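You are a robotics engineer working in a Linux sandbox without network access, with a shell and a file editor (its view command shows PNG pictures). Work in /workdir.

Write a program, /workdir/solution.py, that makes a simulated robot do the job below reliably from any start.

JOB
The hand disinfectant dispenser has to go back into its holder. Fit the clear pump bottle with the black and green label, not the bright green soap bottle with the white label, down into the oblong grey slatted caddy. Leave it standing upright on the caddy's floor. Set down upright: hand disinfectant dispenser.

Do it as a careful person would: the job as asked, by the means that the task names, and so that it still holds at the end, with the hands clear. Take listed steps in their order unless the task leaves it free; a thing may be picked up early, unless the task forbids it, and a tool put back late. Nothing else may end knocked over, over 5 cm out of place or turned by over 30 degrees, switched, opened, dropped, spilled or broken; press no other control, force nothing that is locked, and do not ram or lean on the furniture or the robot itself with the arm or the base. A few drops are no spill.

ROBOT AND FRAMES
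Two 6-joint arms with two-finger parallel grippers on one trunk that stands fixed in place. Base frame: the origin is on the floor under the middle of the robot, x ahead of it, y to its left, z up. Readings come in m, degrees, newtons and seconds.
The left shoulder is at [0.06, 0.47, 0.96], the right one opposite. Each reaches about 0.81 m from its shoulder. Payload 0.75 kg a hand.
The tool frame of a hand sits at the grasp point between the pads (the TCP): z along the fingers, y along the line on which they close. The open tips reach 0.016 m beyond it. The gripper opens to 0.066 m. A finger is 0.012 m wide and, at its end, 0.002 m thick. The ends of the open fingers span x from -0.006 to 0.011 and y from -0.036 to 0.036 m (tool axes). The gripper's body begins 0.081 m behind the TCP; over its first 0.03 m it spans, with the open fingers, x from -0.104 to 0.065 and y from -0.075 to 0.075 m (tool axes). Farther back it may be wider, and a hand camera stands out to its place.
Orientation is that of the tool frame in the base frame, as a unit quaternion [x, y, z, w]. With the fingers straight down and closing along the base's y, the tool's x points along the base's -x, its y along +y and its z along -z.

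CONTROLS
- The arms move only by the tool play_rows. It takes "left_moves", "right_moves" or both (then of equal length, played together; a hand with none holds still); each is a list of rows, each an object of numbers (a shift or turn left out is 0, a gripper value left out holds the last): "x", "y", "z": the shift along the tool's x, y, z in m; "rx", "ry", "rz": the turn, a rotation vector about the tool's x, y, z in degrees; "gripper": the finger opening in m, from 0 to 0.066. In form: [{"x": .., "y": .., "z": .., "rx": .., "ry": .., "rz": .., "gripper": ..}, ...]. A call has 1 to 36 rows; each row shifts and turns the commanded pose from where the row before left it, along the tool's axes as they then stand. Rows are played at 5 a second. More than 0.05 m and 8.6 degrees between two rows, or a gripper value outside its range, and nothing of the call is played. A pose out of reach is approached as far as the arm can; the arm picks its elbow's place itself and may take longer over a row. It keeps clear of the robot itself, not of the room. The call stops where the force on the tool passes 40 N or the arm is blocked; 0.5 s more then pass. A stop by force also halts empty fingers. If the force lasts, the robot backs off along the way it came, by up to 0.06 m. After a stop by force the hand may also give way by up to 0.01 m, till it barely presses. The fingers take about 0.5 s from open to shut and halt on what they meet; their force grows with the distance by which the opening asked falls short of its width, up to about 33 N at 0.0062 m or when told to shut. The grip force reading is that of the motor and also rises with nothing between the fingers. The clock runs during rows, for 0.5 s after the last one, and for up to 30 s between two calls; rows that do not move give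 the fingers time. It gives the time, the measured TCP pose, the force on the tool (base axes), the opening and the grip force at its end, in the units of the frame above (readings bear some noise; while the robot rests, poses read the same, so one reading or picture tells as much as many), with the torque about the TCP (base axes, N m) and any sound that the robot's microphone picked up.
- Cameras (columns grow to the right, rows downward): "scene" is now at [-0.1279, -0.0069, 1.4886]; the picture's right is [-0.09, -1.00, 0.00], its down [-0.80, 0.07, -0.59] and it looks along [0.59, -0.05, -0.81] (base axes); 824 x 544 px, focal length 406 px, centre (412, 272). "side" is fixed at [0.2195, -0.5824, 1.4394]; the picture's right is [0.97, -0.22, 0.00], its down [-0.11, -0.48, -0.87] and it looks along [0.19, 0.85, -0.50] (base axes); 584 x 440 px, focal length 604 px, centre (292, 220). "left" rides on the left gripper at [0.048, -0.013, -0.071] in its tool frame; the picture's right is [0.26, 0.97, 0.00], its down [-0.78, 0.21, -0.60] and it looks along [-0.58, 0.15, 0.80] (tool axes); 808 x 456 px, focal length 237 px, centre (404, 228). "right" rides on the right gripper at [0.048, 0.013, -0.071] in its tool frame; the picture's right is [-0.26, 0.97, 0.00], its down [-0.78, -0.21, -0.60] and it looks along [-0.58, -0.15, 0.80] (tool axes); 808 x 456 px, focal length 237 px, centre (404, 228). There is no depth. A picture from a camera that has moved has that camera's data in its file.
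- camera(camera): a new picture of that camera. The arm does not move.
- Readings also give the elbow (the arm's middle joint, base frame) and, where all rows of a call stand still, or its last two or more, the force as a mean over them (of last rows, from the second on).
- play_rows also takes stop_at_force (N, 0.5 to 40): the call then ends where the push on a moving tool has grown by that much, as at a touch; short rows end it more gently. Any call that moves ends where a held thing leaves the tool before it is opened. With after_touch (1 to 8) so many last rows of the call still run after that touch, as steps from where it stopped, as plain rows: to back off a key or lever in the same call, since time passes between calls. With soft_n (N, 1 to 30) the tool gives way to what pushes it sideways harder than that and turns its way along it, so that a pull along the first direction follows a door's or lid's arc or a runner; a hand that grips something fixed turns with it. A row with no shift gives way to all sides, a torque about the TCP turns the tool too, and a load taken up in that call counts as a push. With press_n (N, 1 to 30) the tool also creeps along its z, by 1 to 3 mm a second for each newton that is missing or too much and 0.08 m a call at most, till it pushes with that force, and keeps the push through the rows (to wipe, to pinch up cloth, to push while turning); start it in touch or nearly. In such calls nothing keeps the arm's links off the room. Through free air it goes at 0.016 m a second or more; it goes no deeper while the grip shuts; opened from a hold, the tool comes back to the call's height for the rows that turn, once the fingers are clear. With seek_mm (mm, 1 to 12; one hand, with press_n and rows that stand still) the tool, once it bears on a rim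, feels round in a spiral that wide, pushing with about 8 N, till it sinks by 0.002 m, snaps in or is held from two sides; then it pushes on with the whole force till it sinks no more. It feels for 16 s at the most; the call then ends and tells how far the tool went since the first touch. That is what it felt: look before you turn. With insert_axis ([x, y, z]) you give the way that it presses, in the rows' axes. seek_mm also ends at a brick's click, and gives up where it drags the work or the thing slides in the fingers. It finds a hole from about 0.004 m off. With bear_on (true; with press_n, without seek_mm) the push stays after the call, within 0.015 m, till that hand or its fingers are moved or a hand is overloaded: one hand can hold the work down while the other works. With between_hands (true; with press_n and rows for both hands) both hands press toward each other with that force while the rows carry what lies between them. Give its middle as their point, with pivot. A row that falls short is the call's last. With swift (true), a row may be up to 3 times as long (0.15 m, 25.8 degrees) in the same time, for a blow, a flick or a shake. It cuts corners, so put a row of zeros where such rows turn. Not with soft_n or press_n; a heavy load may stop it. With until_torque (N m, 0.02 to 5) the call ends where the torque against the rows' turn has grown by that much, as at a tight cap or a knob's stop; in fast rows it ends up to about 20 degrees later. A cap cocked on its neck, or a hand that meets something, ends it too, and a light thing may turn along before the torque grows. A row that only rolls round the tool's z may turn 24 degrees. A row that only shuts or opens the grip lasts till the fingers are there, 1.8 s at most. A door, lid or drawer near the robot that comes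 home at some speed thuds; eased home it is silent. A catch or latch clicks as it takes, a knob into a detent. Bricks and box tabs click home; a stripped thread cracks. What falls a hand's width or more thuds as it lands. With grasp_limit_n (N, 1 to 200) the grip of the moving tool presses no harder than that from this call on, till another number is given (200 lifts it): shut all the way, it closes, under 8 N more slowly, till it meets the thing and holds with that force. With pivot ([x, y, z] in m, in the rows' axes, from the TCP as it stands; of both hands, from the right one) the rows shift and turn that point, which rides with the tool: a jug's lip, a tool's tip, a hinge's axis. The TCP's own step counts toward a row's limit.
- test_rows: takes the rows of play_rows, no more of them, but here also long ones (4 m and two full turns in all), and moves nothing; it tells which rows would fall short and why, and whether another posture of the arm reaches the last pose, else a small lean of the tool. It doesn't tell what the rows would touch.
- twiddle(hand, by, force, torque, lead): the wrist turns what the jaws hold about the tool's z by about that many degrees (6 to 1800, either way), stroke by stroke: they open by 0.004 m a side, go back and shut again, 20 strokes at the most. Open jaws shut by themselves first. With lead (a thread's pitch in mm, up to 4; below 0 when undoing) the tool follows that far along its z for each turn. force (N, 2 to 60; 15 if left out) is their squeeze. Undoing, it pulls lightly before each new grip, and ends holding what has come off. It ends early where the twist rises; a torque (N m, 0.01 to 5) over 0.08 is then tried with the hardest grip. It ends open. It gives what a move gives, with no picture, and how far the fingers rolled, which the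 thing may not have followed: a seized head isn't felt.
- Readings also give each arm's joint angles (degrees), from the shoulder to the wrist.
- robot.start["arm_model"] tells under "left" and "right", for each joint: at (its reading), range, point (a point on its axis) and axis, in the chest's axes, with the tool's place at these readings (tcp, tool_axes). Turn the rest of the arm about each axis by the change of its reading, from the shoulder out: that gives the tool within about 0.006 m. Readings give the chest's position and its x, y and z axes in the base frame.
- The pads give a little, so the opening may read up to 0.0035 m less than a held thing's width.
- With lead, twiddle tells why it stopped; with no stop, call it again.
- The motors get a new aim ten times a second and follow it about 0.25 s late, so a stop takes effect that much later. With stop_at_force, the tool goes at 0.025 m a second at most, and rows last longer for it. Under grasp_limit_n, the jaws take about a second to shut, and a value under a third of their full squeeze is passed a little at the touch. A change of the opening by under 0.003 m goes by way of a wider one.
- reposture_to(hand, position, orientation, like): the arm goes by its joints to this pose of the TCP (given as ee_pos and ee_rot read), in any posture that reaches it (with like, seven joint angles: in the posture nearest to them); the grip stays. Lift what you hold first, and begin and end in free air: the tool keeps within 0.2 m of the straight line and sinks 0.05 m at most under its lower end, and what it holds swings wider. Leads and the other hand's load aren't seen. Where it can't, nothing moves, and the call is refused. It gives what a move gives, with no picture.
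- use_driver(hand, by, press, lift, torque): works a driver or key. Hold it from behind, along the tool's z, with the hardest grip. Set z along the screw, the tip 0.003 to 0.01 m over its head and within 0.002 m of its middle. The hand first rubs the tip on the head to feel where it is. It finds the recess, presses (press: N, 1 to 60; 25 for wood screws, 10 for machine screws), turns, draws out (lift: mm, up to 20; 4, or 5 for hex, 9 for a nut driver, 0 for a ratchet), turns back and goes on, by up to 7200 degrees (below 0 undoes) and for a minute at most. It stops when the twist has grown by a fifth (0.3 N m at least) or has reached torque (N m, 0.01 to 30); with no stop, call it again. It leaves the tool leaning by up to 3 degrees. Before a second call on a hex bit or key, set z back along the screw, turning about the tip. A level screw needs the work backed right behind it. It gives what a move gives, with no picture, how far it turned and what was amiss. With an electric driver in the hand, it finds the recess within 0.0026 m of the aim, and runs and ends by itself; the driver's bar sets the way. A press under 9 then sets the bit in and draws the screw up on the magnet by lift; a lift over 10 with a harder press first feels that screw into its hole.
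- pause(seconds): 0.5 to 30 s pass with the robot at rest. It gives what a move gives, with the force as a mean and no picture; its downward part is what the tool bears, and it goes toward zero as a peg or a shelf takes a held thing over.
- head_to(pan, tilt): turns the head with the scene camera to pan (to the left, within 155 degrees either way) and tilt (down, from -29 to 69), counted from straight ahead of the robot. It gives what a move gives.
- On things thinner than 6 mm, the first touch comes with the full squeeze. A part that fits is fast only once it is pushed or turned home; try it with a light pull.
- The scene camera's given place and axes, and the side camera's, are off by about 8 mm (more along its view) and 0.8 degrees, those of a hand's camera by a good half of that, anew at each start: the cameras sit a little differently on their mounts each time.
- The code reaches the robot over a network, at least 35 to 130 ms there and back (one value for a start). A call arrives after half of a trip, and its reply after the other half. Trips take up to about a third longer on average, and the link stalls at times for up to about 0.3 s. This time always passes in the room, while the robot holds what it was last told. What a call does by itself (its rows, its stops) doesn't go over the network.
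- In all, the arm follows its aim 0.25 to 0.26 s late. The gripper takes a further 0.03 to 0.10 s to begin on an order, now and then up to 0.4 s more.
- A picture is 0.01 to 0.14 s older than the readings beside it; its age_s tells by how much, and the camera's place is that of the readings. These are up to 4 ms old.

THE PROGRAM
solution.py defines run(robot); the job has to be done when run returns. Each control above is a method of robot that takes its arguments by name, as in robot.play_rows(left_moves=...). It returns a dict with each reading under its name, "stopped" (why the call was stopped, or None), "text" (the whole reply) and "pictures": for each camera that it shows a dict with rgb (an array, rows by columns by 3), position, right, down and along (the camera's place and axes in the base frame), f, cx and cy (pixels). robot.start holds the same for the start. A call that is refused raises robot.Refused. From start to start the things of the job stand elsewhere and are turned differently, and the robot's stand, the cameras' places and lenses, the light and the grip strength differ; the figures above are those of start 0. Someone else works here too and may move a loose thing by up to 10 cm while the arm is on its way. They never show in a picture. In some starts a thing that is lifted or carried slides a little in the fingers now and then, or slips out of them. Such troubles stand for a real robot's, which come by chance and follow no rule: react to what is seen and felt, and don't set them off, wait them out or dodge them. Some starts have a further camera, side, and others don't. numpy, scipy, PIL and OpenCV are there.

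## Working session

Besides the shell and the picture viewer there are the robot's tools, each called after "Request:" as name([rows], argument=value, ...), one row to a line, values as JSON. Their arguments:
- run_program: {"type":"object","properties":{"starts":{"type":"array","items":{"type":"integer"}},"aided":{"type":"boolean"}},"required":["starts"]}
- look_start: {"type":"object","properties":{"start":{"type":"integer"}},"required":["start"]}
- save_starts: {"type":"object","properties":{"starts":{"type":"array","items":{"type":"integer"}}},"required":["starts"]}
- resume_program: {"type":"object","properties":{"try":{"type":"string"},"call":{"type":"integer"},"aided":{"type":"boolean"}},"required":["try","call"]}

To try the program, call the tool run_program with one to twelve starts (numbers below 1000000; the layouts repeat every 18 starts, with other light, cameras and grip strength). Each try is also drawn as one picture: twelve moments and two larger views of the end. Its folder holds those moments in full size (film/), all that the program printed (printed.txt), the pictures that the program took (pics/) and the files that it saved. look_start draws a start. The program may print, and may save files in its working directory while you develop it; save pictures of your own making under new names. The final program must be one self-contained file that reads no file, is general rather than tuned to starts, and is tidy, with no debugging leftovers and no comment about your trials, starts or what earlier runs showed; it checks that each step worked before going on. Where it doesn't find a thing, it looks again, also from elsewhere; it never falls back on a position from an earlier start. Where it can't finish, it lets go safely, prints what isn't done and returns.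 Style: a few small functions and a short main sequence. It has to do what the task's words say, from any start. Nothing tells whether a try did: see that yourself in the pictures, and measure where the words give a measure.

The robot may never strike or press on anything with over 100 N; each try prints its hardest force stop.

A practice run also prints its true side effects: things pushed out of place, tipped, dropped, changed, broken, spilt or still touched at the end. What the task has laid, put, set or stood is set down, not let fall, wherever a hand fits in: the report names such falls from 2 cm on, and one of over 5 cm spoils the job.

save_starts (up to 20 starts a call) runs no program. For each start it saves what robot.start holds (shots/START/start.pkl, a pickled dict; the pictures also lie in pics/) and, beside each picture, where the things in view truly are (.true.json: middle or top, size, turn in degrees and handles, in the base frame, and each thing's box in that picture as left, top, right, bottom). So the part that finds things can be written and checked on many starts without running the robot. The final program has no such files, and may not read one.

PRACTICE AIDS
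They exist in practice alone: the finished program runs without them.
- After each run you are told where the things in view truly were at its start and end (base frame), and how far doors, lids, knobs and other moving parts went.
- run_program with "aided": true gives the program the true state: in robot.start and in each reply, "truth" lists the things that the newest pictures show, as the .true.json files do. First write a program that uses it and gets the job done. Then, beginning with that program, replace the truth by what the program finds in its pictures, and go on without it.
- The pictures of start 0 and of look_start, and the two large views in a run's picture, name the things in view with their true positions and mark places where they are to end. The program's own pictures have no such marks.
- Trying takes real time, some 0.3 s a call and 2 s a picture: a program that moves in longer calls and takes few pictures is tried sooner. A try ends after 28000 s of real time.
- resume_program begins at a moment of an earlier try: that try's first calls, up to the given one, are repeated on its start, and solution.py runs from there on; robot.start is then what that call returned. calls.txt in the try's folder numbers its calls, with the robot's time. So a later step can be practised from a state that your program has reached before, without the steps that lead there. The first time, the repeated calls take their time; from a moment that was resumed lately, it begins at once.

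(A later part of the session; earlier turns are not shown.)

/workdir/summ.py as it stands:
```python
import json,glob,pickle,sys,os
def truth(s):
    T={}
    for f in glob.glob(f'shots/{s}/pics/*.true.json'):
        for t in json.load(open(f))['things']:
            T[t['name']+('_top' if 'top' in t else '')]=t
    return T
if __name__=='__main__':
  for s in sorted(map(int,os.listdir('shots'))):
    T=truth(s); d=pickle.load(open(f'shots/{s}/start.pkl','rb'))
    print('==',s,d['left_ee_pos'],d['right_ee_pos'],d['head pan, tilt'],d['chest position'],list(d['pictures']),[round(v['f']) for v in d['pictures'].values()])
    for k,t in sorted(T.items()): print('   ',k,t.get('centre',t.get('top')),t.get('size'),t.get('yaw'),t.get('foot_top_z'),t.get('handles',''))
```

View /tmp/m0.png

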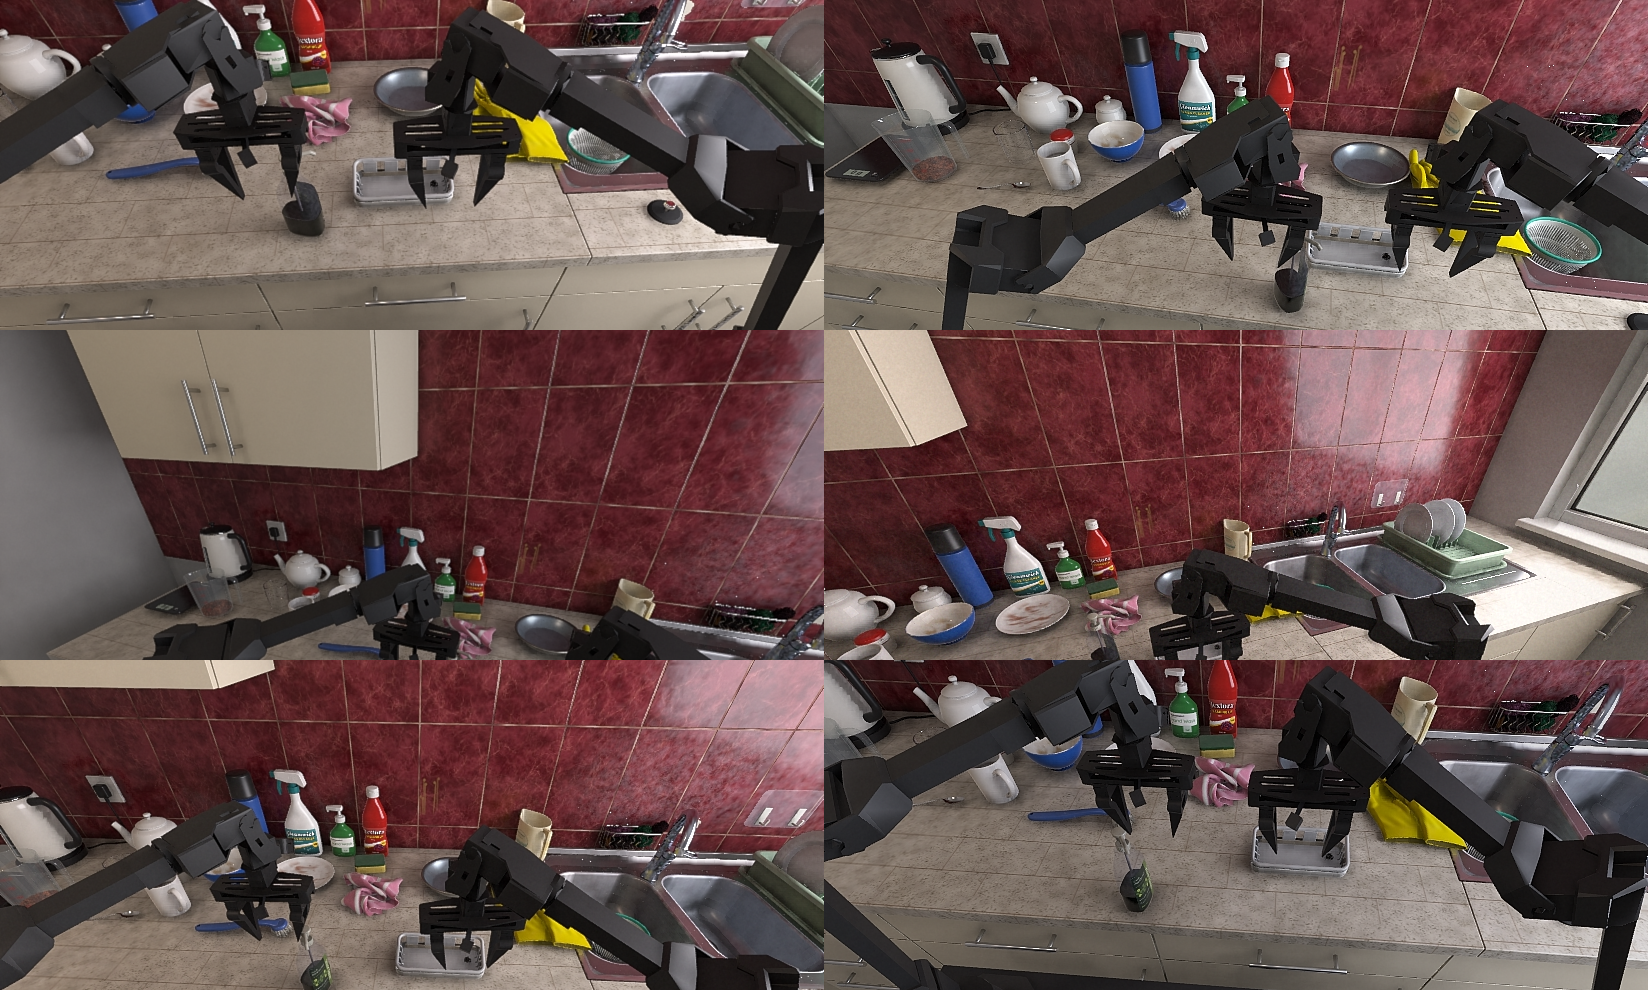

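View /tmp/m1.png

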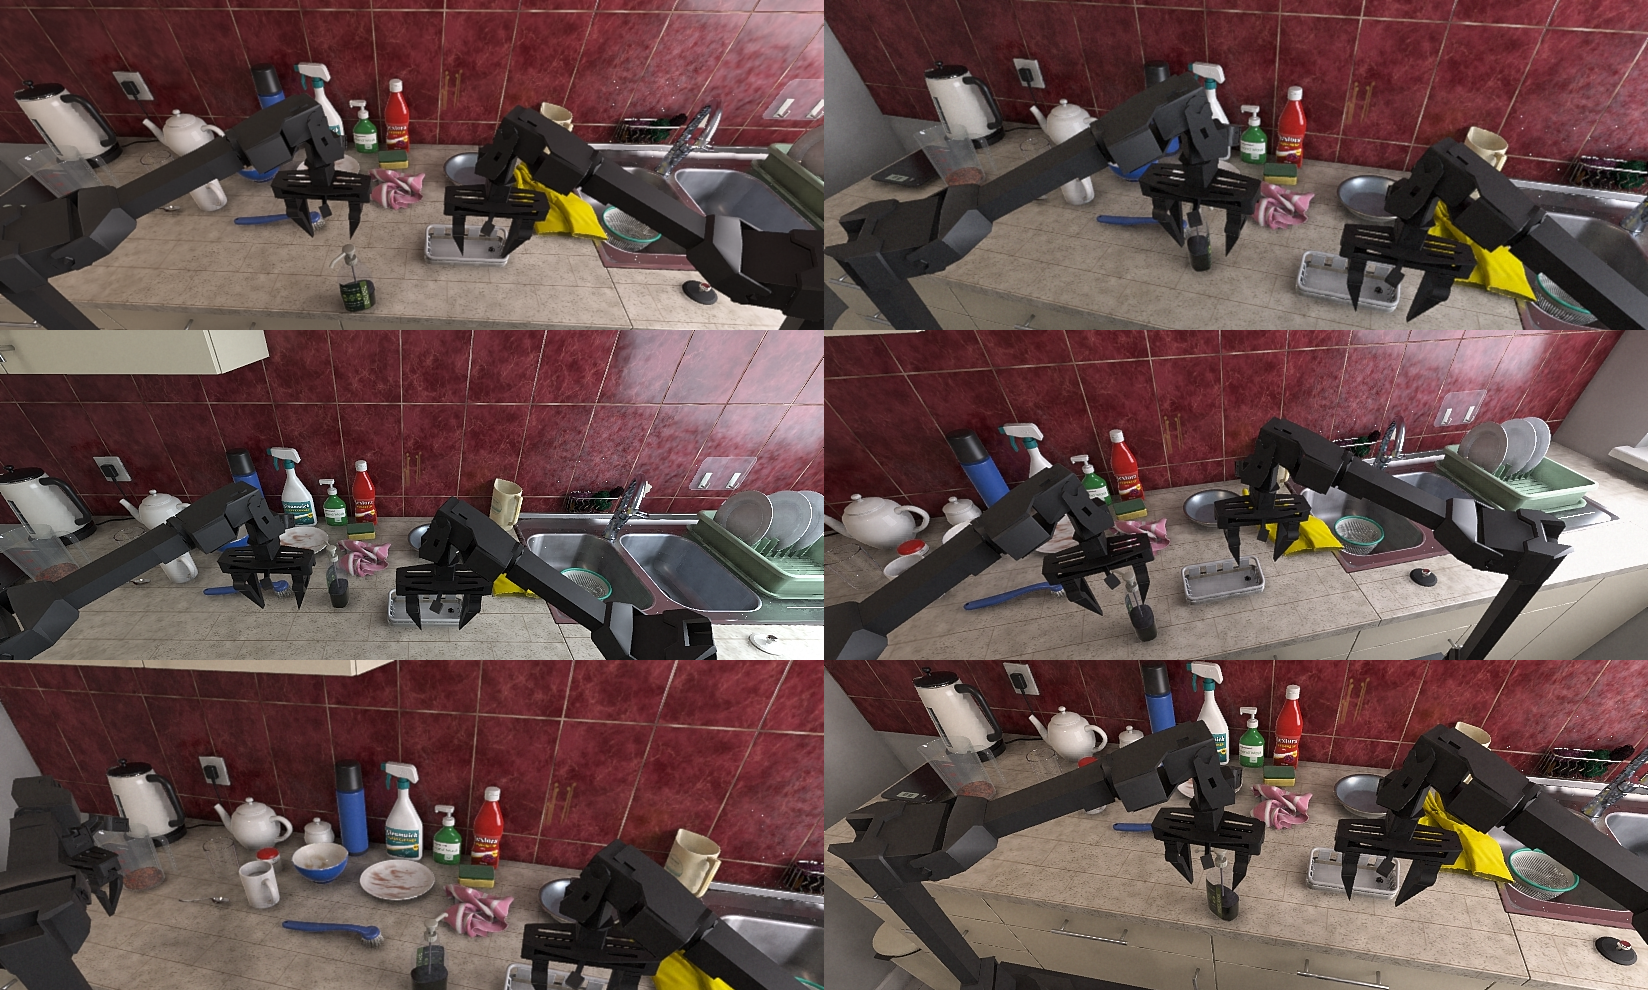

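View /tmp/m2.png

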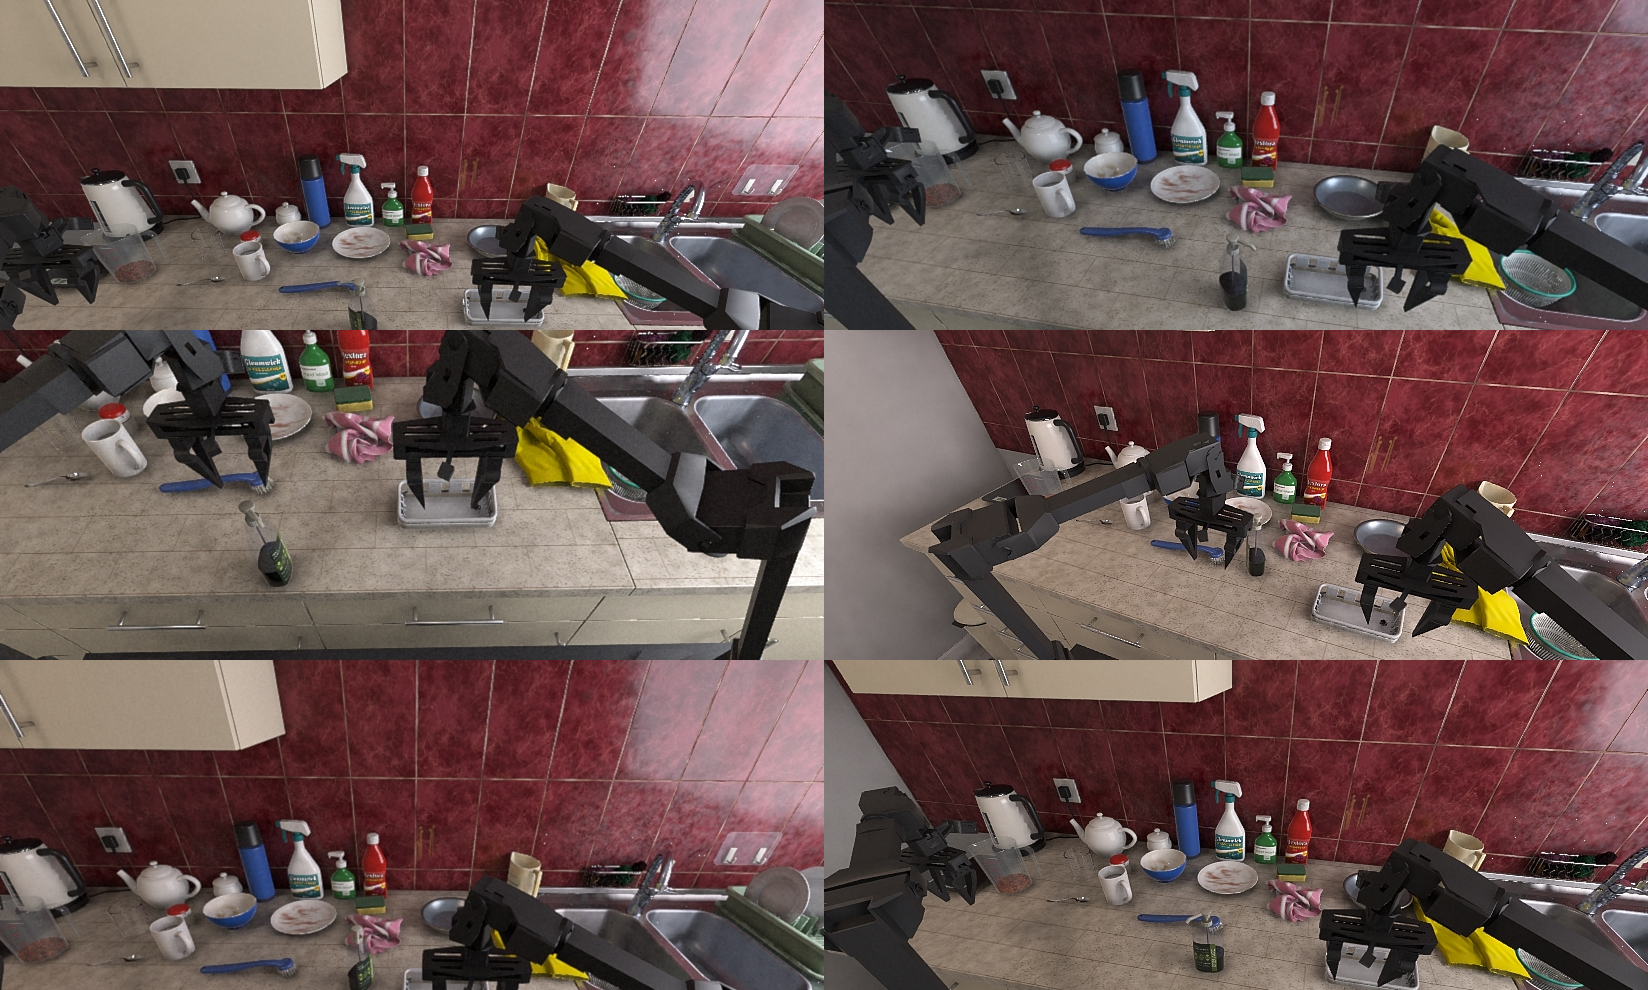

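```bash
cd /workdir; cat > crops.py <<'E'
import json,glob
from PIL import Image
W=Image.new('RGB',(1600,900))
i=0
for s in range(18):
    f=f'shots/{s}/pics/000_side.true.json'
    for t in json.load(open(f))['things']:
        if t['name']=='hand disinfectant bottle':
            b=t['box']; cx=(b[0]+b[2])//2; h=int((b[3]-b[1])*1.35); 
            im=Image.open(f'shots/{s}/pics/000_side.png').crop((cx-int(h*2/9),b[3]+4-h,cx+int(h*2/9),b[3]+4)).resize((200,450),Image.LANCZOS)
            if i<16: W.paste(im,((i%8)*200,(i//8)*450)); print(i,s,t['yaw'])
            i+=1
W.save('/tmp/c.png')
E
python3 crops.py
```

```text
0 0 74.0
1 1 25.0
2 2 38.0
3 3 44.0
4 4 -14.0
5 5 -4.0
6 6 -70.0
7 7 30.0
8 8 179.0
9 9 -172.0
10 10 121.0
11 11 -122.0
12 12 -127.0
13 13 34.0
14 14 4.0
15 15 -145.0
```

View /tmp/c.png

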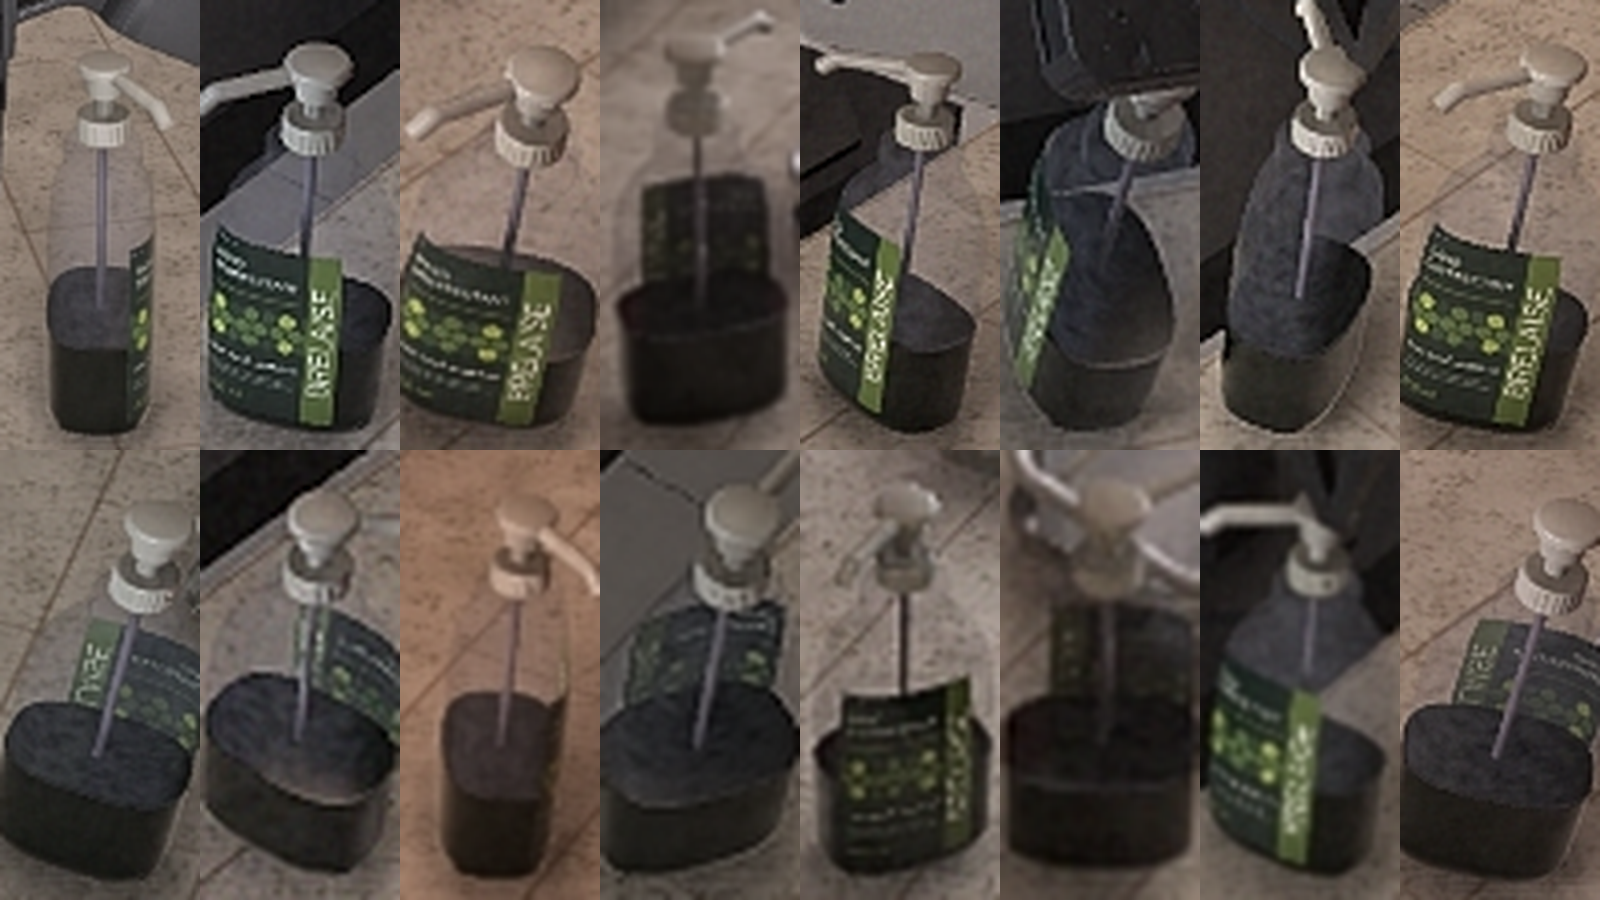

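```bash
cd /workdir; cat > reach.py <<'E'
import numpy as np
from summ import truth
def info(side,p,head,pitch):
    h,q=np.radians([head,pitch])
    z=np.array([np.cos(h)*np.cos(q),np.sin(h)*np.cos(q),-np.sin(q)])
    w=p-0.2*z-np.array([0.06,0.47*side,0.96])
    d=np.linalg.norm(w)
    if d>0.604: return d,None
    el=np.arcsin(w[2]/d)-np.arccos((d*d+.09-.3058**2)/(2*d*.3))
    az=np.arctan2(w[1],w[0])
    f=np.array([np.cos(az)*np.cos(el),np.sin(az)*np.cos(el),np.sin(el)])
    return d,np.degrees(np.arccos(f@z))
for s in range(18):
    T=truth(s); b=T['hand disinfectant bottle']; c=T['sink caddy']['centre']
    out=f"{s} {b['centre'][:2]} {b['yaw']} {c[:2]}"
    for side in (1,-1):
        out+=' | '+'LR'[side<0]
        for fl in (0,180):
            h=(b['yaw']+fl+180)%360-180
            d,a=info(side,np.array([*b['centre'][:2],1.05]),h,30)
            if a and a<120: out+=f' h{h:.0f} d{d:.2f} w{a:.0f}'
        out+=' place'
        for dl in (0,15):
            d,a=info(side,np.array([c[0],c[1]+0.015,1.05]),-side*(90-dl),30)
            out+=f' {d:.3f}'
    print(out)
E
python3 reach.py
```

```text
0 [0.415, 0.161] 74.0 [0.51, -0.03] | L h-106 d0.47 w79 place 0.579 0.549 | R h74 d0.59 w39 place 0.564 0.532
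1 [0.374, -0.002] 25.0 [0.51, -0.13] | L h25 d0.60 w102 place 0.639 0.612 | R h25 d0.47 w42 place 0.521 0.485
2 [0.451, 0.117] 38.0 [0.46, -0.08] | L h38 d0.56 w96 place 0.572 0.545 | R h38 d0.58 w39 place 0.500 0.468
3 [0.537, 0.083] 44.0 [0.51, -0.13] | L place 0.639 0.612 | R h44 d0.59 w36 place 0.521 0.485
4 [0.37, 0.233] -14.0 [0.46, -0.03] | L h-14 d0.31 w37 place 0.542 0.513 | R place 0.525 0.495
5 [0.321, 0.233] -4.0 [0.46, -0.08] | L h-4 d0.31 w58 place 0.572 0.545 | R place 0.500 0.468
6 [0.29, 0.157] -70.0 [0.46, -0.08] | L h-70 d0.30 w27 place 0.572 0.545 | R h110 d0.58 w59 place 0.500 0.468
7 [0.508, 0.291] 30.0 [0.51, -0.03] | L h30 d0.44 w66 place 0.579 0.549 | R place 0.564 0.532
8 [0.563, 0.205] 179.0 [0.51, -0.03] | L h-1 d0.46 w37 place 0.579 0.549 | R place 0.564 0.532
9 [0.365, 0.072] -172.0 [0.46, -0.13] | L h8 d0.48 w75 place 0.605 0.580 | R h8 d0.57 w70 place 0.479 0.444
10 [0.432, 0.161] 121.0 [0.46, -0.08] | L h-59 d0.38 w28 place 0.572 0.545 | R place 0.500 0.468
11 [0.361, 0.139] -122.0 [0.51, -0.13] | L h-122 d0.47 w88 h58 d0.56 w117 place 0.639 0.612 | R h58 d0.54 w25 place 0.521 0.485
12 [0.431, 0.126] -127.0 [0.51, -0.23] | L h-127 d0.55 w99 h53 d0.58 w112 place 0.707 0.684 | R h53 d0.56 w29 place 0.495 0.456
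13 [0.391, 0.121] 34.0 [0.46, -0.08] | L h34 d0.52 w95 h-146 d0.57 w114 place 0.572 0.545 | R h34 d0.56 w43 place 0.500 0.468
14 [0.307, 0.243] 4.0 [0.46, -0.08] | L h4 d0.31 w68 place 0.572 0.545 | R place 0.500 0.468
15 [0.545, 0.256] -145.0 [0.46, -0.03] | L h35 d0.50 w73 place 0.542 0.513 | R place 0.525 0.495
16 [0.547, 0.123] -26.0 [0.51, -0.08] | L h-26 d0.47 w19 place 0.608 0.579 | R place 0.541 0.507
17 [0.406, 0.194] -80.0 [0.46, -0.18] | L h-80 d0.38 w55 place 0.640 0.617 | R place 0.462 0.426
```

```bash
cd /workdir; cat > solution.py <<'E'
import pickle
import numpy as np
from scipy.spatial.transform import Rotation as Rot, Slerp
SIDE={'left':1,'right':-1}
def ori(head,pitch):
    return Rot.from_euler('ZY',[head,90+pitch],degrees=True)
class Bot:
    def __init__(s,robot):
        s.r=robot; s.now=robot.start; s.log=[]; s.truth={}; s.note(robot.start,'start')
    def note(s,rep,tag):
        s.now={**s.now,**rep}
        for t in rep.get('truth',[]) if isinstance(rep.get('truth'),list) else rep.get('truth',{}).get('things',[]):
            s.truth[t['name']+('_top' if 'top' in t else '')]=t
        s.log.append((tag,{k:v for k,v in rep.items() if k!='pictures'},list(rep.get('pictures',{}))))
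        pickle.dump(s.log,open('log.pkl','wb'))
        return rep
    def pose(s,h): return np.array(s.now[h+'_ee_pos']),Rot.from_quat(s.now[h+'_ee_rot'])
    def rows(s,h,p1,R1,step=0.03,turn=7,n=None):
        p0,R0=s.pose(h); p1=np.array(p1)
        n=n or int(max(1,np.ceil(np.linalg.norm(p1-p0)/step),np.ceil(np.degrees((R0.inv()*R1).magnitude())/turn)))
        Rs=Slerp([0,1],Rot.concatenate([R0,R1]))(np.linspace(0,1,n+1))
        out=[]
        for i in range(n):
            d=Rs[i].inv().apply((p1-p0)/n); r=(Rs[i].inv()*Rs[i+1]).as_rotvec(degrees=True)
            out.append(dict(zip(('x','y','z','rx','ry','rz'),map(float,[*d,*r]))))
        return out
    def move(s,h,p1,R1,step=0.03,tag='',**kw):
        rep=s.note(s.r.play_rows(**{h+'_moves':s.rows(h,p1,R1,step)},**kw),tag)
        p,R=s.pose(h)
        print(tag,h,'t',rep['time_s'],'err',np.round((p-p1)*1000,1),np.round((R*R1.inv()).as_rotvec(degrees=True),1),'F',rep[h+'_force'],'q',rep[h+'_joint angles'],rep['stopped'],'w',rep[h+'_width'],list(rep['pictures']))
    def cam(s,c,tag=''):
        s.note(s.r.camera(camera=c),tag)
        b=s.truth['hand disinfectant bottle']; print('  cam',c,tag,b['centre'],b['yaw'],b['tilt'],b['foot_top_z'],s.truth['disinfectant pump']['handles'])
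def run(robot):
    B=Bot(robot)
    for h in SIDE:
        p,R=B.pose(h); sh=np.array([0.06,0.47*SIDE[h]])
        d=p[:2]-sh; d*=min(1,0.40/np.linalg.norm(d))
        B.move(h,[p[0],p[1],p[2]+0.025],R,tag='up')
        B.move(h,[*(sh+d),1.18],R,tag='up')
        B.move(h,[0.33,0.6*SIDE[h],1.22],ori(0,55),tag='park')
    print(B.note(robot.head_to(pan=5,tilt=45),'head')['text'])
    B.cam('scene','parked')
    b=B.truth['hand disinfectant bottle']; c=B.truth['sink caddy']
    h='left'; head=(b['yaw']+130)%180-130
    P=35
    R=ori(head,P); u=np.array([np.cos(np.radians(head)),np.sin(np.radians(head)),0])
    g=np.array([*b['centre'][:2],0.975])
    B.move(h,g-0.10*u+[0,0,0.16],ori(head,60),tag='above')
    B.cam(h,'above')
    B.move(h,g-0.10*u+[0,0,0.06],ori(head,45),tag='pre0')
    B.cam(h,'pre0')
    B.move(h,g-0.07*u+[0,0,0.01],R,tag='pre')
    B.move(h,g-0.07*u+[0,0,0.01],R,tag='pre')
    B.move(h,g-0.07*u+[0,0,0.01],R,tag='pre')
    B.cam(h,'pre');B.cam('scene','pre');B.cam('side','pre')
    B.move(h,g,R,step=0.012,tag='in')
    B.cam(h,'in');B.cam('scene','in');B.cam('side','in')
    print(B.note(robot.play_rows(**{h+'_moves':[{'gripper':0}]}),'shut')['text'])
    B.cam(h,'shut')
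    B.move(h,g+[0,0,0.085],R,step=0.015,tag='lift')
    B.cam(h,'lift');B.cam('scene','lift')
    t=np.array([c['centre'][0],c['centre'][1]+0.015,0.975+0.085]); R=ori(-85,P)
    B.move(h,t,R,step=0.02,tag='carry')
    B.move(h,t,R,step=0.02,tag='carry')
    B.cam(h,'over');B.cam('scene','over');B.cam('side','over')
    B.move(h,t-[0,0,0.04],R,step=0.01,tag='down')
    B.cam('scene','half')
    for k in range(1,7):
        p,R1=B.pose(h)
        B.move(h,p-[0,0,0.01],R1,step=0.005,tag='down')
        print(B.pose(h)[0])
        B.cam('side','down')
    B.cam('scene','down')
    B.note(robot.play_rows(**{h+'_moves':[{'gripper':0.066}]}),'open')
    print(B.pose(h)[0])
    p,R1=B.pose(h)
    B.move(h,p-0.1*R1.apply([0,0,1]),R1,step=0.015,tag='back')
    B.cam(h,'end');B.cam('scene','end')
E
```

```text
(no output)
```

Request:
run_program(starts=[0,4], aided=true)

```text
start 0: the program ran to its end; ended at 48 s after 51 calls; force stops 0; side effects: hand rub is still touched; hand rub pump is still touched; picture: runs/002_start0/film.png
truly, at the start (base frame, m): hand disinfectant bottle middle [0.415, 0.161, 0.974], turned 74.0 degrees; sink caddy top [0.51, -0.03, 0.907], turned -90.0 degrees; disinfectant pump middle [0.418, 0.153, 1.065], slid to -0.0 (shut 0.0, open 0.009); steel wool tuft middle [0.508, -0.094, 0.915], turned -90.0 degrees; sink caddy middle [0.51, -0.03, 0.926], turned -90.0 degrees; drip tray middle [0.51, -0.03, 0.908], turned -90.0 degrees; dish brush middle [0.59, 0.47, 0.92], turned -90.0 degrees
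truly, at the end (base frame, m): hand disinfectant bottle middle [0.435, 0.162, 0.988], turned 64.0 degrees; sink caddy top [0.51, -0.027, 0.907], turned -90.0 degrees; sink caddy middle [0.51, -0.027, 0.926], turned -90.0 degrees; drip tray middle [0.51, -0.03, 0.908], turned -90.0 degrees; disinfectant pump middle [0.432, 0.161, 1.08], slid to -0.0 (shut 0.0, open 0.009); steel wool tuft middle [0.509, -0.092, 0.915], turned -90.0 degrees; store cupboard drawer middle [0.6, -0.042, 0.777], slid to 0.0 (shut 0.0, open 0.595); dish cloth middle [0.761, 0.169, 0.914], its own corners [[0.722, 0.2, 0.901], [0.678, 0.125, 0.902], [0.844, 0.098, 0.901], [0.853, 0.268, 0.904]], 29% lying open; sink plug middle [0.41, -0.55, 0.913], turned -90.0 degrees; aluminium plate middle [0.836, -0.076, 0.919], turned -90.0 degrees; rubber glove middle [0.723, -0.239, 0.914]; dish brush middle [0.59, 0.47, 0.92], turned -90.0 degrees; sink plug middle [0.41, -0.85, 0.913], turned -90.0 degrees; sponge middle [0.91, 0.19, 0.916]; rubber glove middle [0.707, -0.315, 0.924]
truly, parts that move: disinfectant pump slides from 0 (shut) to 9 (open) mm: -0 at the start, -0 to -0 on the way, -0 at the end; store cupboard drawer slides from 0 (shut) to 595 (open) mm: 0 at the start, 0 to 0 on the way, 0 at the end; pan cupboard drawer slides from 0 (shut) to 595 (open) mm: 0 at the start, 0 to 0 on the way, 0 at the end
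e commanded pose is now the measured one w 0.0 []
carry left t 32.0 err [-5.8  6.6 22.8] [-1.2 -1.2 -0.1] F [-18.9, 15.9, -6.0] q [36.2, 38.2, 0.0, 45.0, 45.2, 61.0, -59.2] None w 0.0 []
  cam left over [0.442, 0.128, 0.974] 67.0 0 [0.9, 1.047] [[0.442, 0.128, 1.073]]
  cam scene over [0.442, 0.128, 0.974] 67.0 0 [0.9, 1.047] [[0.442, 0.128, 1.073]]
  cam side over [0.442, 0.128, 0.974] 67.0 0 [0.9, 1.047] [[0.442, 0.128, 1.073]]
down left t 34.5 err [ 2.2 -1.5  5.2] [-0.1 -0.5 -0.1] F [-1.4, 2.1, 4.0] q [36.5, 41.6, 0.0, 49.4, 47.4, 56.2, -64.5] None w 0.0 []
  cam scene half [0.442, 0.128, 0.974] 67.0 0 [0.9, 1.047] [[0.442, 0.128, 1.073]]
down left t 35.9 err [ 0.  -0.1  0.3] [ 0.1  0.1 -0.1] F [3.0, 0.4, 6.1] q [36.5, 41.9, 0.0, 50.7, 48.2, 55.2, -65.8] None w 0.0 []
[ 0.5122 -0.0166  1.0155]
  cam side down [0.442, 0.128, 0.974] 67.0 0 [0.9, 1.047] [[0.442, 0.128, 1.073]]
down left t 37.2 err [ 0.2 -0.3  0.2] [0. 0. 0.] F [3.2, -0.5, 5.5] q [36.5, 42.1, 0.0, 52.1, 49.0, 54.1, -67.4] None w 0.0 []
[ 0.5124 -0.0169  1.0057]
  cam side down [0.442, 0.128, 0.974] 67.0 0 [0.9, 1.047] [[0.442, 0.128, 1.073]]
down left t 38.8 err [ 0.  -0.1  0.4] [-0.1 -0.1  0. ] F [2.4, -1.1, 5.6] q [36.5, 42.3, 0.0, 53.7, 50.0, 53.0, -69.1] None w 0.0 []
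[ 0.5124 -0.017   0.9961]
  cam side down [0.442, 0.128, 0.974] 67.0 0 [0.9, 1.047] [[0.442, 0.128, 1.073]]
down left t 40.2 err [-0.5  0.2 -1.2] [-0.   0.1 -0.2] F [2.7, -0.4, 5.6] q [36.5, 42.7, 0.0, 55.0, 51.0, 52.0, -70.7] None w 0.0 []
[ 0.5119 -0.0168  0.9849]
  cam side down [0.442, 0.128, 0.974] 67.0 0 [0.9, 1.047] [[0.442, 0.128, 1.073]]
down left t 41.6 err [ 1.  -0.8  1.3] [-0.1  0.   0.2] F [3.0, -0.4, 6.7] q [36.5, 43.3, 0.0, 55.7, 51.9, 51.1, -72.0] None w 0.0 []
[ 0.5129 -0.0176  0.9762]
  cam side down [0.442, 0.128, 0.974] 67.0 0 [0.9, 1.047] [[0.442, 0.128, 1.073]]
down left t 43.0 err [-0.2 -0.3 -0.3] [ 0.2 -0.  -0.1] F [0.3, 0.3, 6.2] q [36.5, 43.8, 0.0, 56.7, 52.8, 50.3, -73.5] None w 0.0 []
[ 0.5127 -0.0179  0.9659]
  cam side down [0.442, 0.128, 0.974] 67.0 0 [0.9, 1.047] [[0.442, 0.128, 1.073]]
  cam scene down [0.442, 0.128, 0.974] 67.0 0 [0.9, 1.047] [[0.442, 0.128, 1.073]]
[ 0.5126 -0.0179  0.9662]
back left t 47.6 err [  0.7  -2.7 -31. ] [1.2 1.5 0.1] F [20.5, -12.4, -3.8] q [29.7, 32.1, 0.0, 71.7, 55.0, 54.9, -79.7] None w 0.066 []
  cam left end [0.435, 0.162, 0.988] 64.0 5 [0.911, 1.065] [[0.431, 0.17, 1.087]]
  cam scene end [0.435, 0.162, 0.988] 64.0 5 [0.911, 1.065] [[0.431, 0.17, 1.087]]

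start 4: the program ran to its end; ended at 42 s after 51 calls; force stops 0; side effects: none; picture: runs/002_start4/film.png
truly, at the start (base frame, m): hand disinfectant bottle middle [0.37, 0.233, 0.974], turned -14.0 degrees; sink caddy top [0.46, -0.03, 0.907], turned -90.0 degrees; disinfectant pump middle [0.362, 0.23, 1.065], slid to -0.0 (shut 0.0, open 0.009); steel wool tuft middle [0.458, -0.094, 0.915], turned -90.0 degrees; sink caddy middle [0.46, -0.03, 0.926], turned -90.0 degrees; drip tray middle [0.46, -0.03, 0.908], turned -90.0 degrees; dish brush middle [0.54, 0.47, 0.92], turned -90.0 degrees; store cupboard drawer middle [0.55, -0.042, 0.777], slid to 0.0 (shut 0.0, open 0.595); dish cloth middle [0.711, 0.169, 0.914], its own corners [[0.672, 0.2, 0.901], [0.628, 0.125, 0.902], [0.794, 0.098, 0.901], [0.803, 0.268, 0.904]], 29% lying open
truly, at the end (base frame, m): hand disinfectant bottle middle [0.464, -0.022, 0.981], turned -87.0 degrees; sink caddy top [0.46, -0.03, 0.907], turned -90.0 degrees; disinfectant pump middle [0.458, -0.015, 1.072], slid to -0.0 (shut 0.0, open 0.009); sink caddy middle [0.46, -0.029, 0.926], turned -90.0 degrees; drip tray middle [0.46, -0.03, 0.908], turned -90.0 degrees; steel wool tuft middle [0.459, -0.094, 0.915], turned -90.0 degrees; store cupboard drawer middle [0.55, -0.042, 0.777], slid to 0.0 (shut 0.0, open 0.595); dish cloth middle [0.711, 0.169, 0.914], its own corners [[0.672, 0.2, 0.901], [0.628, 0.125, 0.902], [0.794, 0.098, 0.901], [0.803, 0.268, 0.904]], 29% lying open; sink plug middle [0.36, -0.55, 0.913], turned -90.0 degrees; aluminium plate middle [0.786, -0.076, 0.919], turned -90.0 degrees; rubber glove middle [0.673, -0.239, 0.914]; dish brush middle [0.54, 0.47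, 0.92], turned -90.0 degrees; sink plug middle [0.36, -0.85, 0.913], turned -90.0 degrees; sponge middle [0.86, 0.19, 0.916]; rubber glove middle [0.657, -0.315, 0.924]
truly, parts that move: disinfectant pump slides from 0 (shut) to 9 (open) mm: -0 at the start, -0 to -0 on the way, -0 at the end; store cupboard drawer slides from 0 (shut) to 595 (open) mm: 0 at the start, 0 to 0 on the way, 0 at the end; pan cupboard drawer slides from 0 (shut) to 595 (open) mm: 0 at the start, 0 to 0 on the way, 0 at the end
0.9 0.1 6.8] [-0.6 -0.6 -0.3] F [3.1, -1.8, 4.5] q [39.7, 30.2, 0.0, 61.6, 47.1, 53.3, -63.2] None w 0.0472 []
  cam left over [0.462, -0.016, 1.071] -87.0 2 [0.996, 1.146] [[0.462, -0.013, 1.17]]
  cam scene over [0.462, -0.016, 1.071] -87.0 2 [0.996, 1.146] [[0.462, -0.013, 1.17]]
  cam side over [0.462, -0.016, 1.071] -87.0 2 [0.996, 1.146] [[0.462, -0.013, 1.17]]
down left t 30.3 err [ 1.2  0.8 -1. ] [-0.1 -0.3  0. ] F [2.7, -0.9, 3.8] q [39.7, 31.4, 0.0, 68.6, 51.5, 48.0, -70.4] None w 0.0472 []
  cam scene half [0.463, -0.016, 1.024] -87.0 2 [0.949, 1.099] [[0.464, -0.013, 1.123]]
down left t 31.5 err [ 0.1 -0.9  0.9] [ 0.1  0.4 -0. ] F [3.6, -1.2, 4.7] q [39.8, 32.0, 0.0, 69.2, 52.4, 47.5, -71.3] None w 0.0472 []
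[ 0.4613 -0.0151  1.0099]
  cam side down [0.463, -0.017, 1.015] -87.0 2 [0.94, 1.09] [[0.464, -0.014, 1.114]]
down left t 32.7 err [-0.3 -0.3 -0.2] [-0.1 -0.   0.1] F [4.0, -0.9, 5.5] q [39.8, 32.5, 0.0, 70.5, 53.7, 46.4, -73.1] None w 0.0472 []
[ 0.461  -0.0154  0.9997]
  cam side down [0.463, -0.017, 1.005] -87.0 2 [0.93, 1.08] [[0.464, -0.014, 1.104]]
down left t 34.0 err [-0.1 -0.2  0. ] [ 0.1  0.  -0.1] F [2.9, -1.4, 4.6] q [39.8, 33.1, 0.0, 71.4, 54.8, 45.5, -74.8] None w 0.0472 []
[ 0.4609 -0.0156  0.9897]
  cam side down [0.463, -0.017, 0.995] -87.0 2 [0.92, 1.07] [[0.465, -0.014, 1.094]]
down left t 35.2 err [ 0.5 -0.4  0.3] [-0.1 -0.1  0. ] F [2.1, -1.3, 4.6] q [39.8, 33.6, 0.0, 72.3, 56.1, 44.6, -76.7] None w 0.0472 []
[ 0.4614 -0.016   0.98  ]
  cam side down [0.464, -0.018, 0.985] -87.0 2 [0.91, 1.06] [[0.465, -0.015, 1.084]]
down left t 36.4 err [ 0.1 -0.7  6.6] [-0.6 -0.2 -0.1] F [2.3, 0.0, 7.7] q [39.8, 33.9, 0.0, 72.9, 57.6, 43.9, -78.4] None w 0.0472 []
[ 0.4615 -0.0167  0.9766]
  cam side down [0.464, -0.019, 0.982] -87.0 2 [0.906, 1.057] [[0.465, -0.015, 1.081]]
down left t 37.6 err [-0.2 -2.1  9. ] [-0.9 -0.5  0.2] F [5.2, -4.0, 11.4] q [39.9, 33.9, 0.0, 73.7, 59.7, 42.9, -80.5] None w 0.0472 []
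[ 0.4613 -0.0188  0.9756]
  cam side down [0.464, -0.021, 0.981] -87.0 1 [0.907, 1.055] [[0.464, -0.02, 1.08]]
  cam scene down [0.464, -0.021, 0.981] -87.0 1 [0.907, 1.055] [[0.464, -0.02, 1.08]]
[ 0.4614 -0.0195  0.9764]
back left t 41.9 err [  1.7  -2.5 -32.5] [2.6 2.8 0.5] F [16.0, -12.1, -3.1] q [32.7, 23.2, 0.0, 85.8, 58.7, 49.6, -82.8] None w 0.0659 []
  cam left end [0.464, -0.022, 0.981] -87.0 0 [0.907, 1.054] [[0.464, -0.022, 1.08]]
  cam scene end [0.464, -0.022, 0.981] -87.0 0 [0.907, 1.054] [[0.464, -0.022, 1.08]]
```

```bash
cd /workdir; ls runs/002_start0 runs/002_start0/pics | head -40; grep -v '^left_\|^right_\|^chest' runs/002_start0/printed.txt | head -36 | cut -c1-330; echo; grep -v '^left_\|^right_\|^chest' runs/002_start4/printed.txt | head -34| cut -c1-250
```

```text
runs/002_start0:
calls.txt
film
film.png
log.pkl
pics
printed.txt
solution.py

runs/002_start0/pics:
000_left.json
000_left.png
000_right.json
000_right.png
000_scene.json
000_scene.png
000_side.json
000_side.png
010_scene.json
010_scene.png
012_left.json
012_left.png
015_left.json
015_left.png
019_left.json
019_left.png
020_scene.json
020_scene.png
021_side.json
021_side.png
023_left.json
023_left.png
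024_scene.json
024_scene.png
025_side.json
025_side.png
027_left.json
027_left.png
029_left.json
029_left.png
up left t 0.8 err [-1.6  1.8  1.9] [-0.6 -0.6  0. ] F [-9.6, 12.0, -10.0] q [50.2, 8.1, 0.0, 66.5, 0.0, 105.1, 50.1] None w 0.066 []
up left t 1.9 err [ 0.2 -0.6 -0.3] [ 0.1  0.1 -0.1] F [-10.9, 13.5, -13.8] q [50.2, 14.7, 0.0, 46.6, 0.0, 119.4, 50.0] None w 0.066 []
park left t 5.5 err [-3.5 -1.2 -1.5] [-0.8  0.8  0.2] F [-6.0, -5.8, -9.0] q [-40.3, -24.4, 0.0, 89.6, 21.7, 88.0, -35.4] None w 0.066 []
up right t 6.5 err [-1.7 -2.3  1.1] [ 0.2 -0.1  0. ] F [-11.9, -20.6, -15.3] q [60.7, 21.7, 0.0, 46.9, 0.0, 112.0, 60.6] None w 0.066 []
up right t 7.8 err [  3.2   7.2 -11.4] [-1.4  0.8 -0. ] F [-3.4, -3.0, -11.0] q [60.8, 18.6, 0.0, 42.9, 0.0, 120.8, 60.6] None w 0.066 []
park right t 11.8 err [-5.6 -8.  -4.8] [ 2.7 -0.3  0.2] F [-6.6, 4.7, -9.3] q [-44.4, -23.8, 0.0, 90.3, 25.6, 88.5, -38.8] None w 0.066 []
time_s: 13.0
head pan, tilt: [4.9, 45.1]
  cam scene parked [0.415, 0.161, 0.974] 74.0 0 [0.9, 1.047] [[0.415, 0.161, 1.073]]
above left t 17.0 err [ 3.2  3.9 -4. ] [0.8 0.2 0.8] F [-16.7, 4.1, -10.7] q [15.6, 15.3, 0.0, 60.8, 30.0, 102.1, -82.7] None w 0.066 []
  cam left above [0.415, 0.161, 0.974] 74.0 0 [0.9, 1.047] [[0.415, 0.161, 1.073]]
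pre0 left t 18.6 err [ 1.  -2.6 -0.3] [ 0.6 -0.1 -1.1] F [6.1, -1.3, 4.6] q [10.9, 15.5, 0.0, 85.2, 44.2, 86.6, -101.9] None w 0.066 []
  cam left pre0 [0.415, 0.161, 0.974] 74.0 0 [0.9, 1.047] [[0.415, 0.161, 1.073]]
pre left t 19.9 err [0.2 0.6 4.1] [-0.4 -0.3  0.3] F [0.5, 2.7, 6.1] q [11.2, 18.6, 0.0, 95.6, 56.4, 79.6, -112.9] None w 0.066 []
pre left t 20.7 err [-0.5 -0.6 -1.6] [-0.2  0.3  0.2] F [-9.1, 2.4, 2.5] q [11.4, 19.3, 0.0, 95.6, 56.3, 79.6, -112.9] None w 0.066 []
pre left t 21.7 err [-0.5 -0.5 -2. ] [-0.2  0.3  0.2] F [-10.6, 1.0, -0.3] q [11.4, 19.3, 0.0, 95.5, 56.2, 79.6, -112.9] None w 0.066 []
  cam left pre [0.415, 0.161, 0.974] 74.0 0 [0.9, 1.047] [[0.415, 0.161, 1.073]]
  cam scene pre [0.415, 0.161, 0.974] 74.0 0 [0.9, 1.047] [[0.415, 0.161, 1.073]]
  cam side pre [0.415, 0.161, 0.974] 74.0 0 [0.9, 1.047] [[0.415, 0.161, 1.073]]
in left t 24.0 err [0.9 1.8 2.8] [-0.  -0.6 -0.4] F [-1.6, 2.9, 5.6] q [20.5, 19.7, 0.0, 95.8, 58.8, 72.0, -109.8] None w 0.066 []
  cam left in [0.415, 0.161, 0.974] 74.0 0 [0.9, 1.047] [[0.415, 0.161, 1.073]]
  cam scene in [0.415, 0.161, 0.974] 74.0 0 [0.9, 1.047] [[0.415, 0.161, 1.073]]
  cam side in [0.415, 0.161, 0.974] 74.0 0 [0.9, 1.047] [[0.415, 0.161, 1.073]]
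time_s: 26.0
left joints allow a turn about the tool's z of: [60.0, -280.0]
head pan, tilt: [4.9, 45.1]
  cam left shut [0.422, 0.159, 0.975] 75.0 4 [0.9, 1.05] [[0.427, 0.157, 1.074]]
lift left t 28.0 err [  3.   -1.3 -23.8] [1.3 2.5 0.5] F [2.7, -2.2, -10.9] q [20.9, 17.2, 0.0, 87.7, 56.0, 78.7, -97.1] None w 0.0481 []
  cam left lift [0.421, 0.157, 1.034] 75.0 7 [0.958, 1.11] [[0.433, 0.154, 1.132]]
  cam scene lift [0.421, 0.157, 1.034] 75.0 7 [0.958, 1.111] [[0.433, 0.154, 1.133]]
carry left t 30.6 err [-35.   63.1   0.7] [ 0.6  0.3 -7.7] F [19.5, -13.4, 1.3] q [31.5, 28.9, 0.0, 64.2, 51.9, 65.2, -74.8] stopped in row 9 (left hand): the held thing left the tool; the commanded pose is now the measured one w 0.0 []
carry left t 32.0 err [-5.8  6.6 22.8] [-1.2 -1.2 -0.1] F [-18.9, 15.9, -6.0] q [36.2, 38.2, 0.0, 45.0, 45.2, 61.0, -59.2] None w 0.0 []
  cam left over [0.442, 0.128, 0.974] 67.0 0 [0.9, 1.047] [[0.442, 0.128, 1.073]]
  cam scene over [0.442, 0.128, 0.974] 67.0 0 [0.9, 1.047] [[0.442, 0.128, 1.073]]
  cam side over [0.442, 0.128, 0.974] 67.0 0 [0.9, 1.047] [[0.442, 0.128, 1.073]]
down left t 34.5 err [ 2.2 -1.5  5.2] [-0.1 -0.5 -0.1] F [-1.4, 2.1, 4.0] q [36.5, 41.6, 0.0, 49.4, 47.4, 56.2, -64.5] None w 0.0 []

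up left t 0.8 err [-1.7  1.4  0.6] [-0.1 -0.2 -0. ] F [-10.4, 9.1, -10.0] q [38.1, -2.2, 0.0, 79.6, 0.0, 102.9, 38.1] None w 0.0659 []
up left t 1.7 err [-0.3  0.3 -0.3] [-0.2 -0.3 -0. ] F [-12.3, 8.4, -14.5] q [38.1, 1.5, 0.0, 64.7, 0.0, 114.0, 38.0] None w 0.0659 []
park left t 4.7 err [-2.  -2.2  0.6] [-0.3  0.4 -0.3] F [-5.2, -5.3, -6.8] q [-39.8, -24.4, 0.0, 89.3, 21.5, 87.7, -35.5] None w 0.0659 []
up right t 5.5 err [-0.8 -1.3  3.4] [ 0.3 -0.2 -0.1] F [-13.9, -24.8, -18.7] q [61.3, 29.0, 0.0, 34.3, 0.1, 117.2, 61.2] None w 0.0659 []
up right t 6.6 err [  3.8   7.  -11.1] [-0.6  0.2  0. ] F [12.7, 21.9, 16.4] q [61.3, 17.8, 0.0, 44.2, 0.1, 119.5, 61.2] None w 0.0659 []
park right t 10.6 err [-5.6 -6.4 -0.2] [2.  0.4 0.3] F [-6.5, 7.0, -13.4] q [-43.3, -23.5, 0.0, 88.8, 24.3, 89.3, -37.8] None w 0.0659 []
time_s: 11.7
head pan, tilt: [5.0, 45.0]
  cam scene parked [0.37, 0.233, 0.974] -14.0 0 [0.9, 1.047] [[0.37, 0.233, 1.073]]
above left t 14.7 err [ 1.3  5.1 -3.7] [0.8 0.3 0.4] F [-5.0, 7.6, -8.1] q [57.7, -25.5, 0.0, 106.2, -21.0, 78.4, 44.3] None w 0.0659 []
  cam left above [0.37, 0.233, 0.974] -14.0 0 [0.9, 1.047] [[0.37, 0.233, 1.073]]
pre0 left t 16.2 err [ 4.3 -5.7  1. ] [0.1 0.2 0.3] F [4.5, -8.8, 4.5] q [66.6, -28.0, 0.0, 132.5, -44.0, 54.0, 72.8] None w 0.0659 []
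  cam left pre0 [0.37, 0.233, 0.974] -14.0 0 [0.9, 1.047] [[0.37, 0.233, 1.073]]
pre left t 17.2 err [-1.5 -0.8  5.9] [-1.  -0.6 -0.4] F [-2.5, -1.5, 6.5] q [65.6, -22.5, 0.0, 144.0, -72.2, 42.2, 102.1] None w 0.0659 []
pre left t 17.9 err [ 0.2 -0.2 -1.4] [-0.1 -0.2 -0.3] F [-2.1, 1.6, 3.7] q [65.1, -21.3, 0.0, 144.3, -72.9, 41.8, 102.5] None w 0.0659 []
pre left t 18.7 err [ 0.   0.4 -2.1] [ 0.2 -0.  -0.3] F [-0.9, 1.9, 1.5] q [65.1, -21.3, 0.0, 144.3, -72.5, 41.8, 102.1] None w 0.0659 []
  cam left pre [0.37, 0.233, 0.974] -14.0 0 [0.9, 1.047] [[0.37, 0.233, 1.073]]
  cam scene pre [0.37, 0.233, 0.974] -14.0 0 [0.9, 1.047] [[0.37, 0.233, 1.073]]
  cam side pre [0.37, 0.233, 0.974] -14.0 0 [0.9, 1.047] [[0.37, 0.233, 1.073]]
in left t 20.7 err [-3.5  4.1 -2.9] [0.9 0.2 0.4] F [-9.5, 7.7, 0.2] q [53.0, -10.4, 0.0, 136.8, -79.5, 32.2, 102.6] None w 0.0659 []
  cam left in [0.37, 0.233, 0.974] -14.0 0 [0.9, 1.047] [[0.37, 0.233, 1.073]]
  cam scene in [0.37, 0.233, 0.974] -14.0 0 [0.9, 1.047] [[0.37, 0.233, 1.073]]
  cam side in [0.37, 0.233, 0.974] -14.0 0 [0.9, 1.047] [[0.37, 0.233, 1.073]]
time_s: 22.3
left joints allow a turn about the tool's z of: [270.0, -70.0]
head pan, tilt: [5.0, 45.0]
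  cam left shut [0.372, 0.238, 0.974] -14.0 1 [0.9, 1.048] [[0.373, 0.239, 1.073]]
lift left t 24.2 err [  0.   -2.6 -14.7] [ 1.7  1.5 -0.5] F [1.6, -1.8, -10.8] q [52.6, -16.6, 0.0, 125.9, -54.4, 38.3, 71.9] None w 0.0472 []
  cam left lift [0.373, 0.232, 1.047] -16.0 2 [0.972, 1.121] [[0.376, 0.231, 1.146]]
  cam scene lift [0.373, 0.232, 1.047] -16.0 2 [0.972, 1.121] [[0.376, 0.231, 1.146]]
carry left t 27.8 err [ 1.7  2.6 17.9] [-0.5 -1.1  0.5] F [-19.8, 14.4, -7.7] q [39.7, 29.3, 0.0, 61.0, 45.5, 53.4, -61.3] None w 0.0472 []
carry left t 28.5 err [0.9 0.1 6.8] [-0.6 -0.6 -0.3] F [3.1, -1.8, 4.5] q [39.7, 30.2, 0.0, 61.6, 47.1, 53.3, -63.2] None w 0.0472 []
  cam left over [0.462, -0.016, 1.071] -87.0 2 [0.996, 1.146] [[0.462, -0.013, 1.17]]
  cam scene over [0.462, -0.016, 1.071] -87.0 2 [0.996, 1.146] [[0.462, -0.013, 1.17]]
```

View /workdir/runs/002_start0/film.png

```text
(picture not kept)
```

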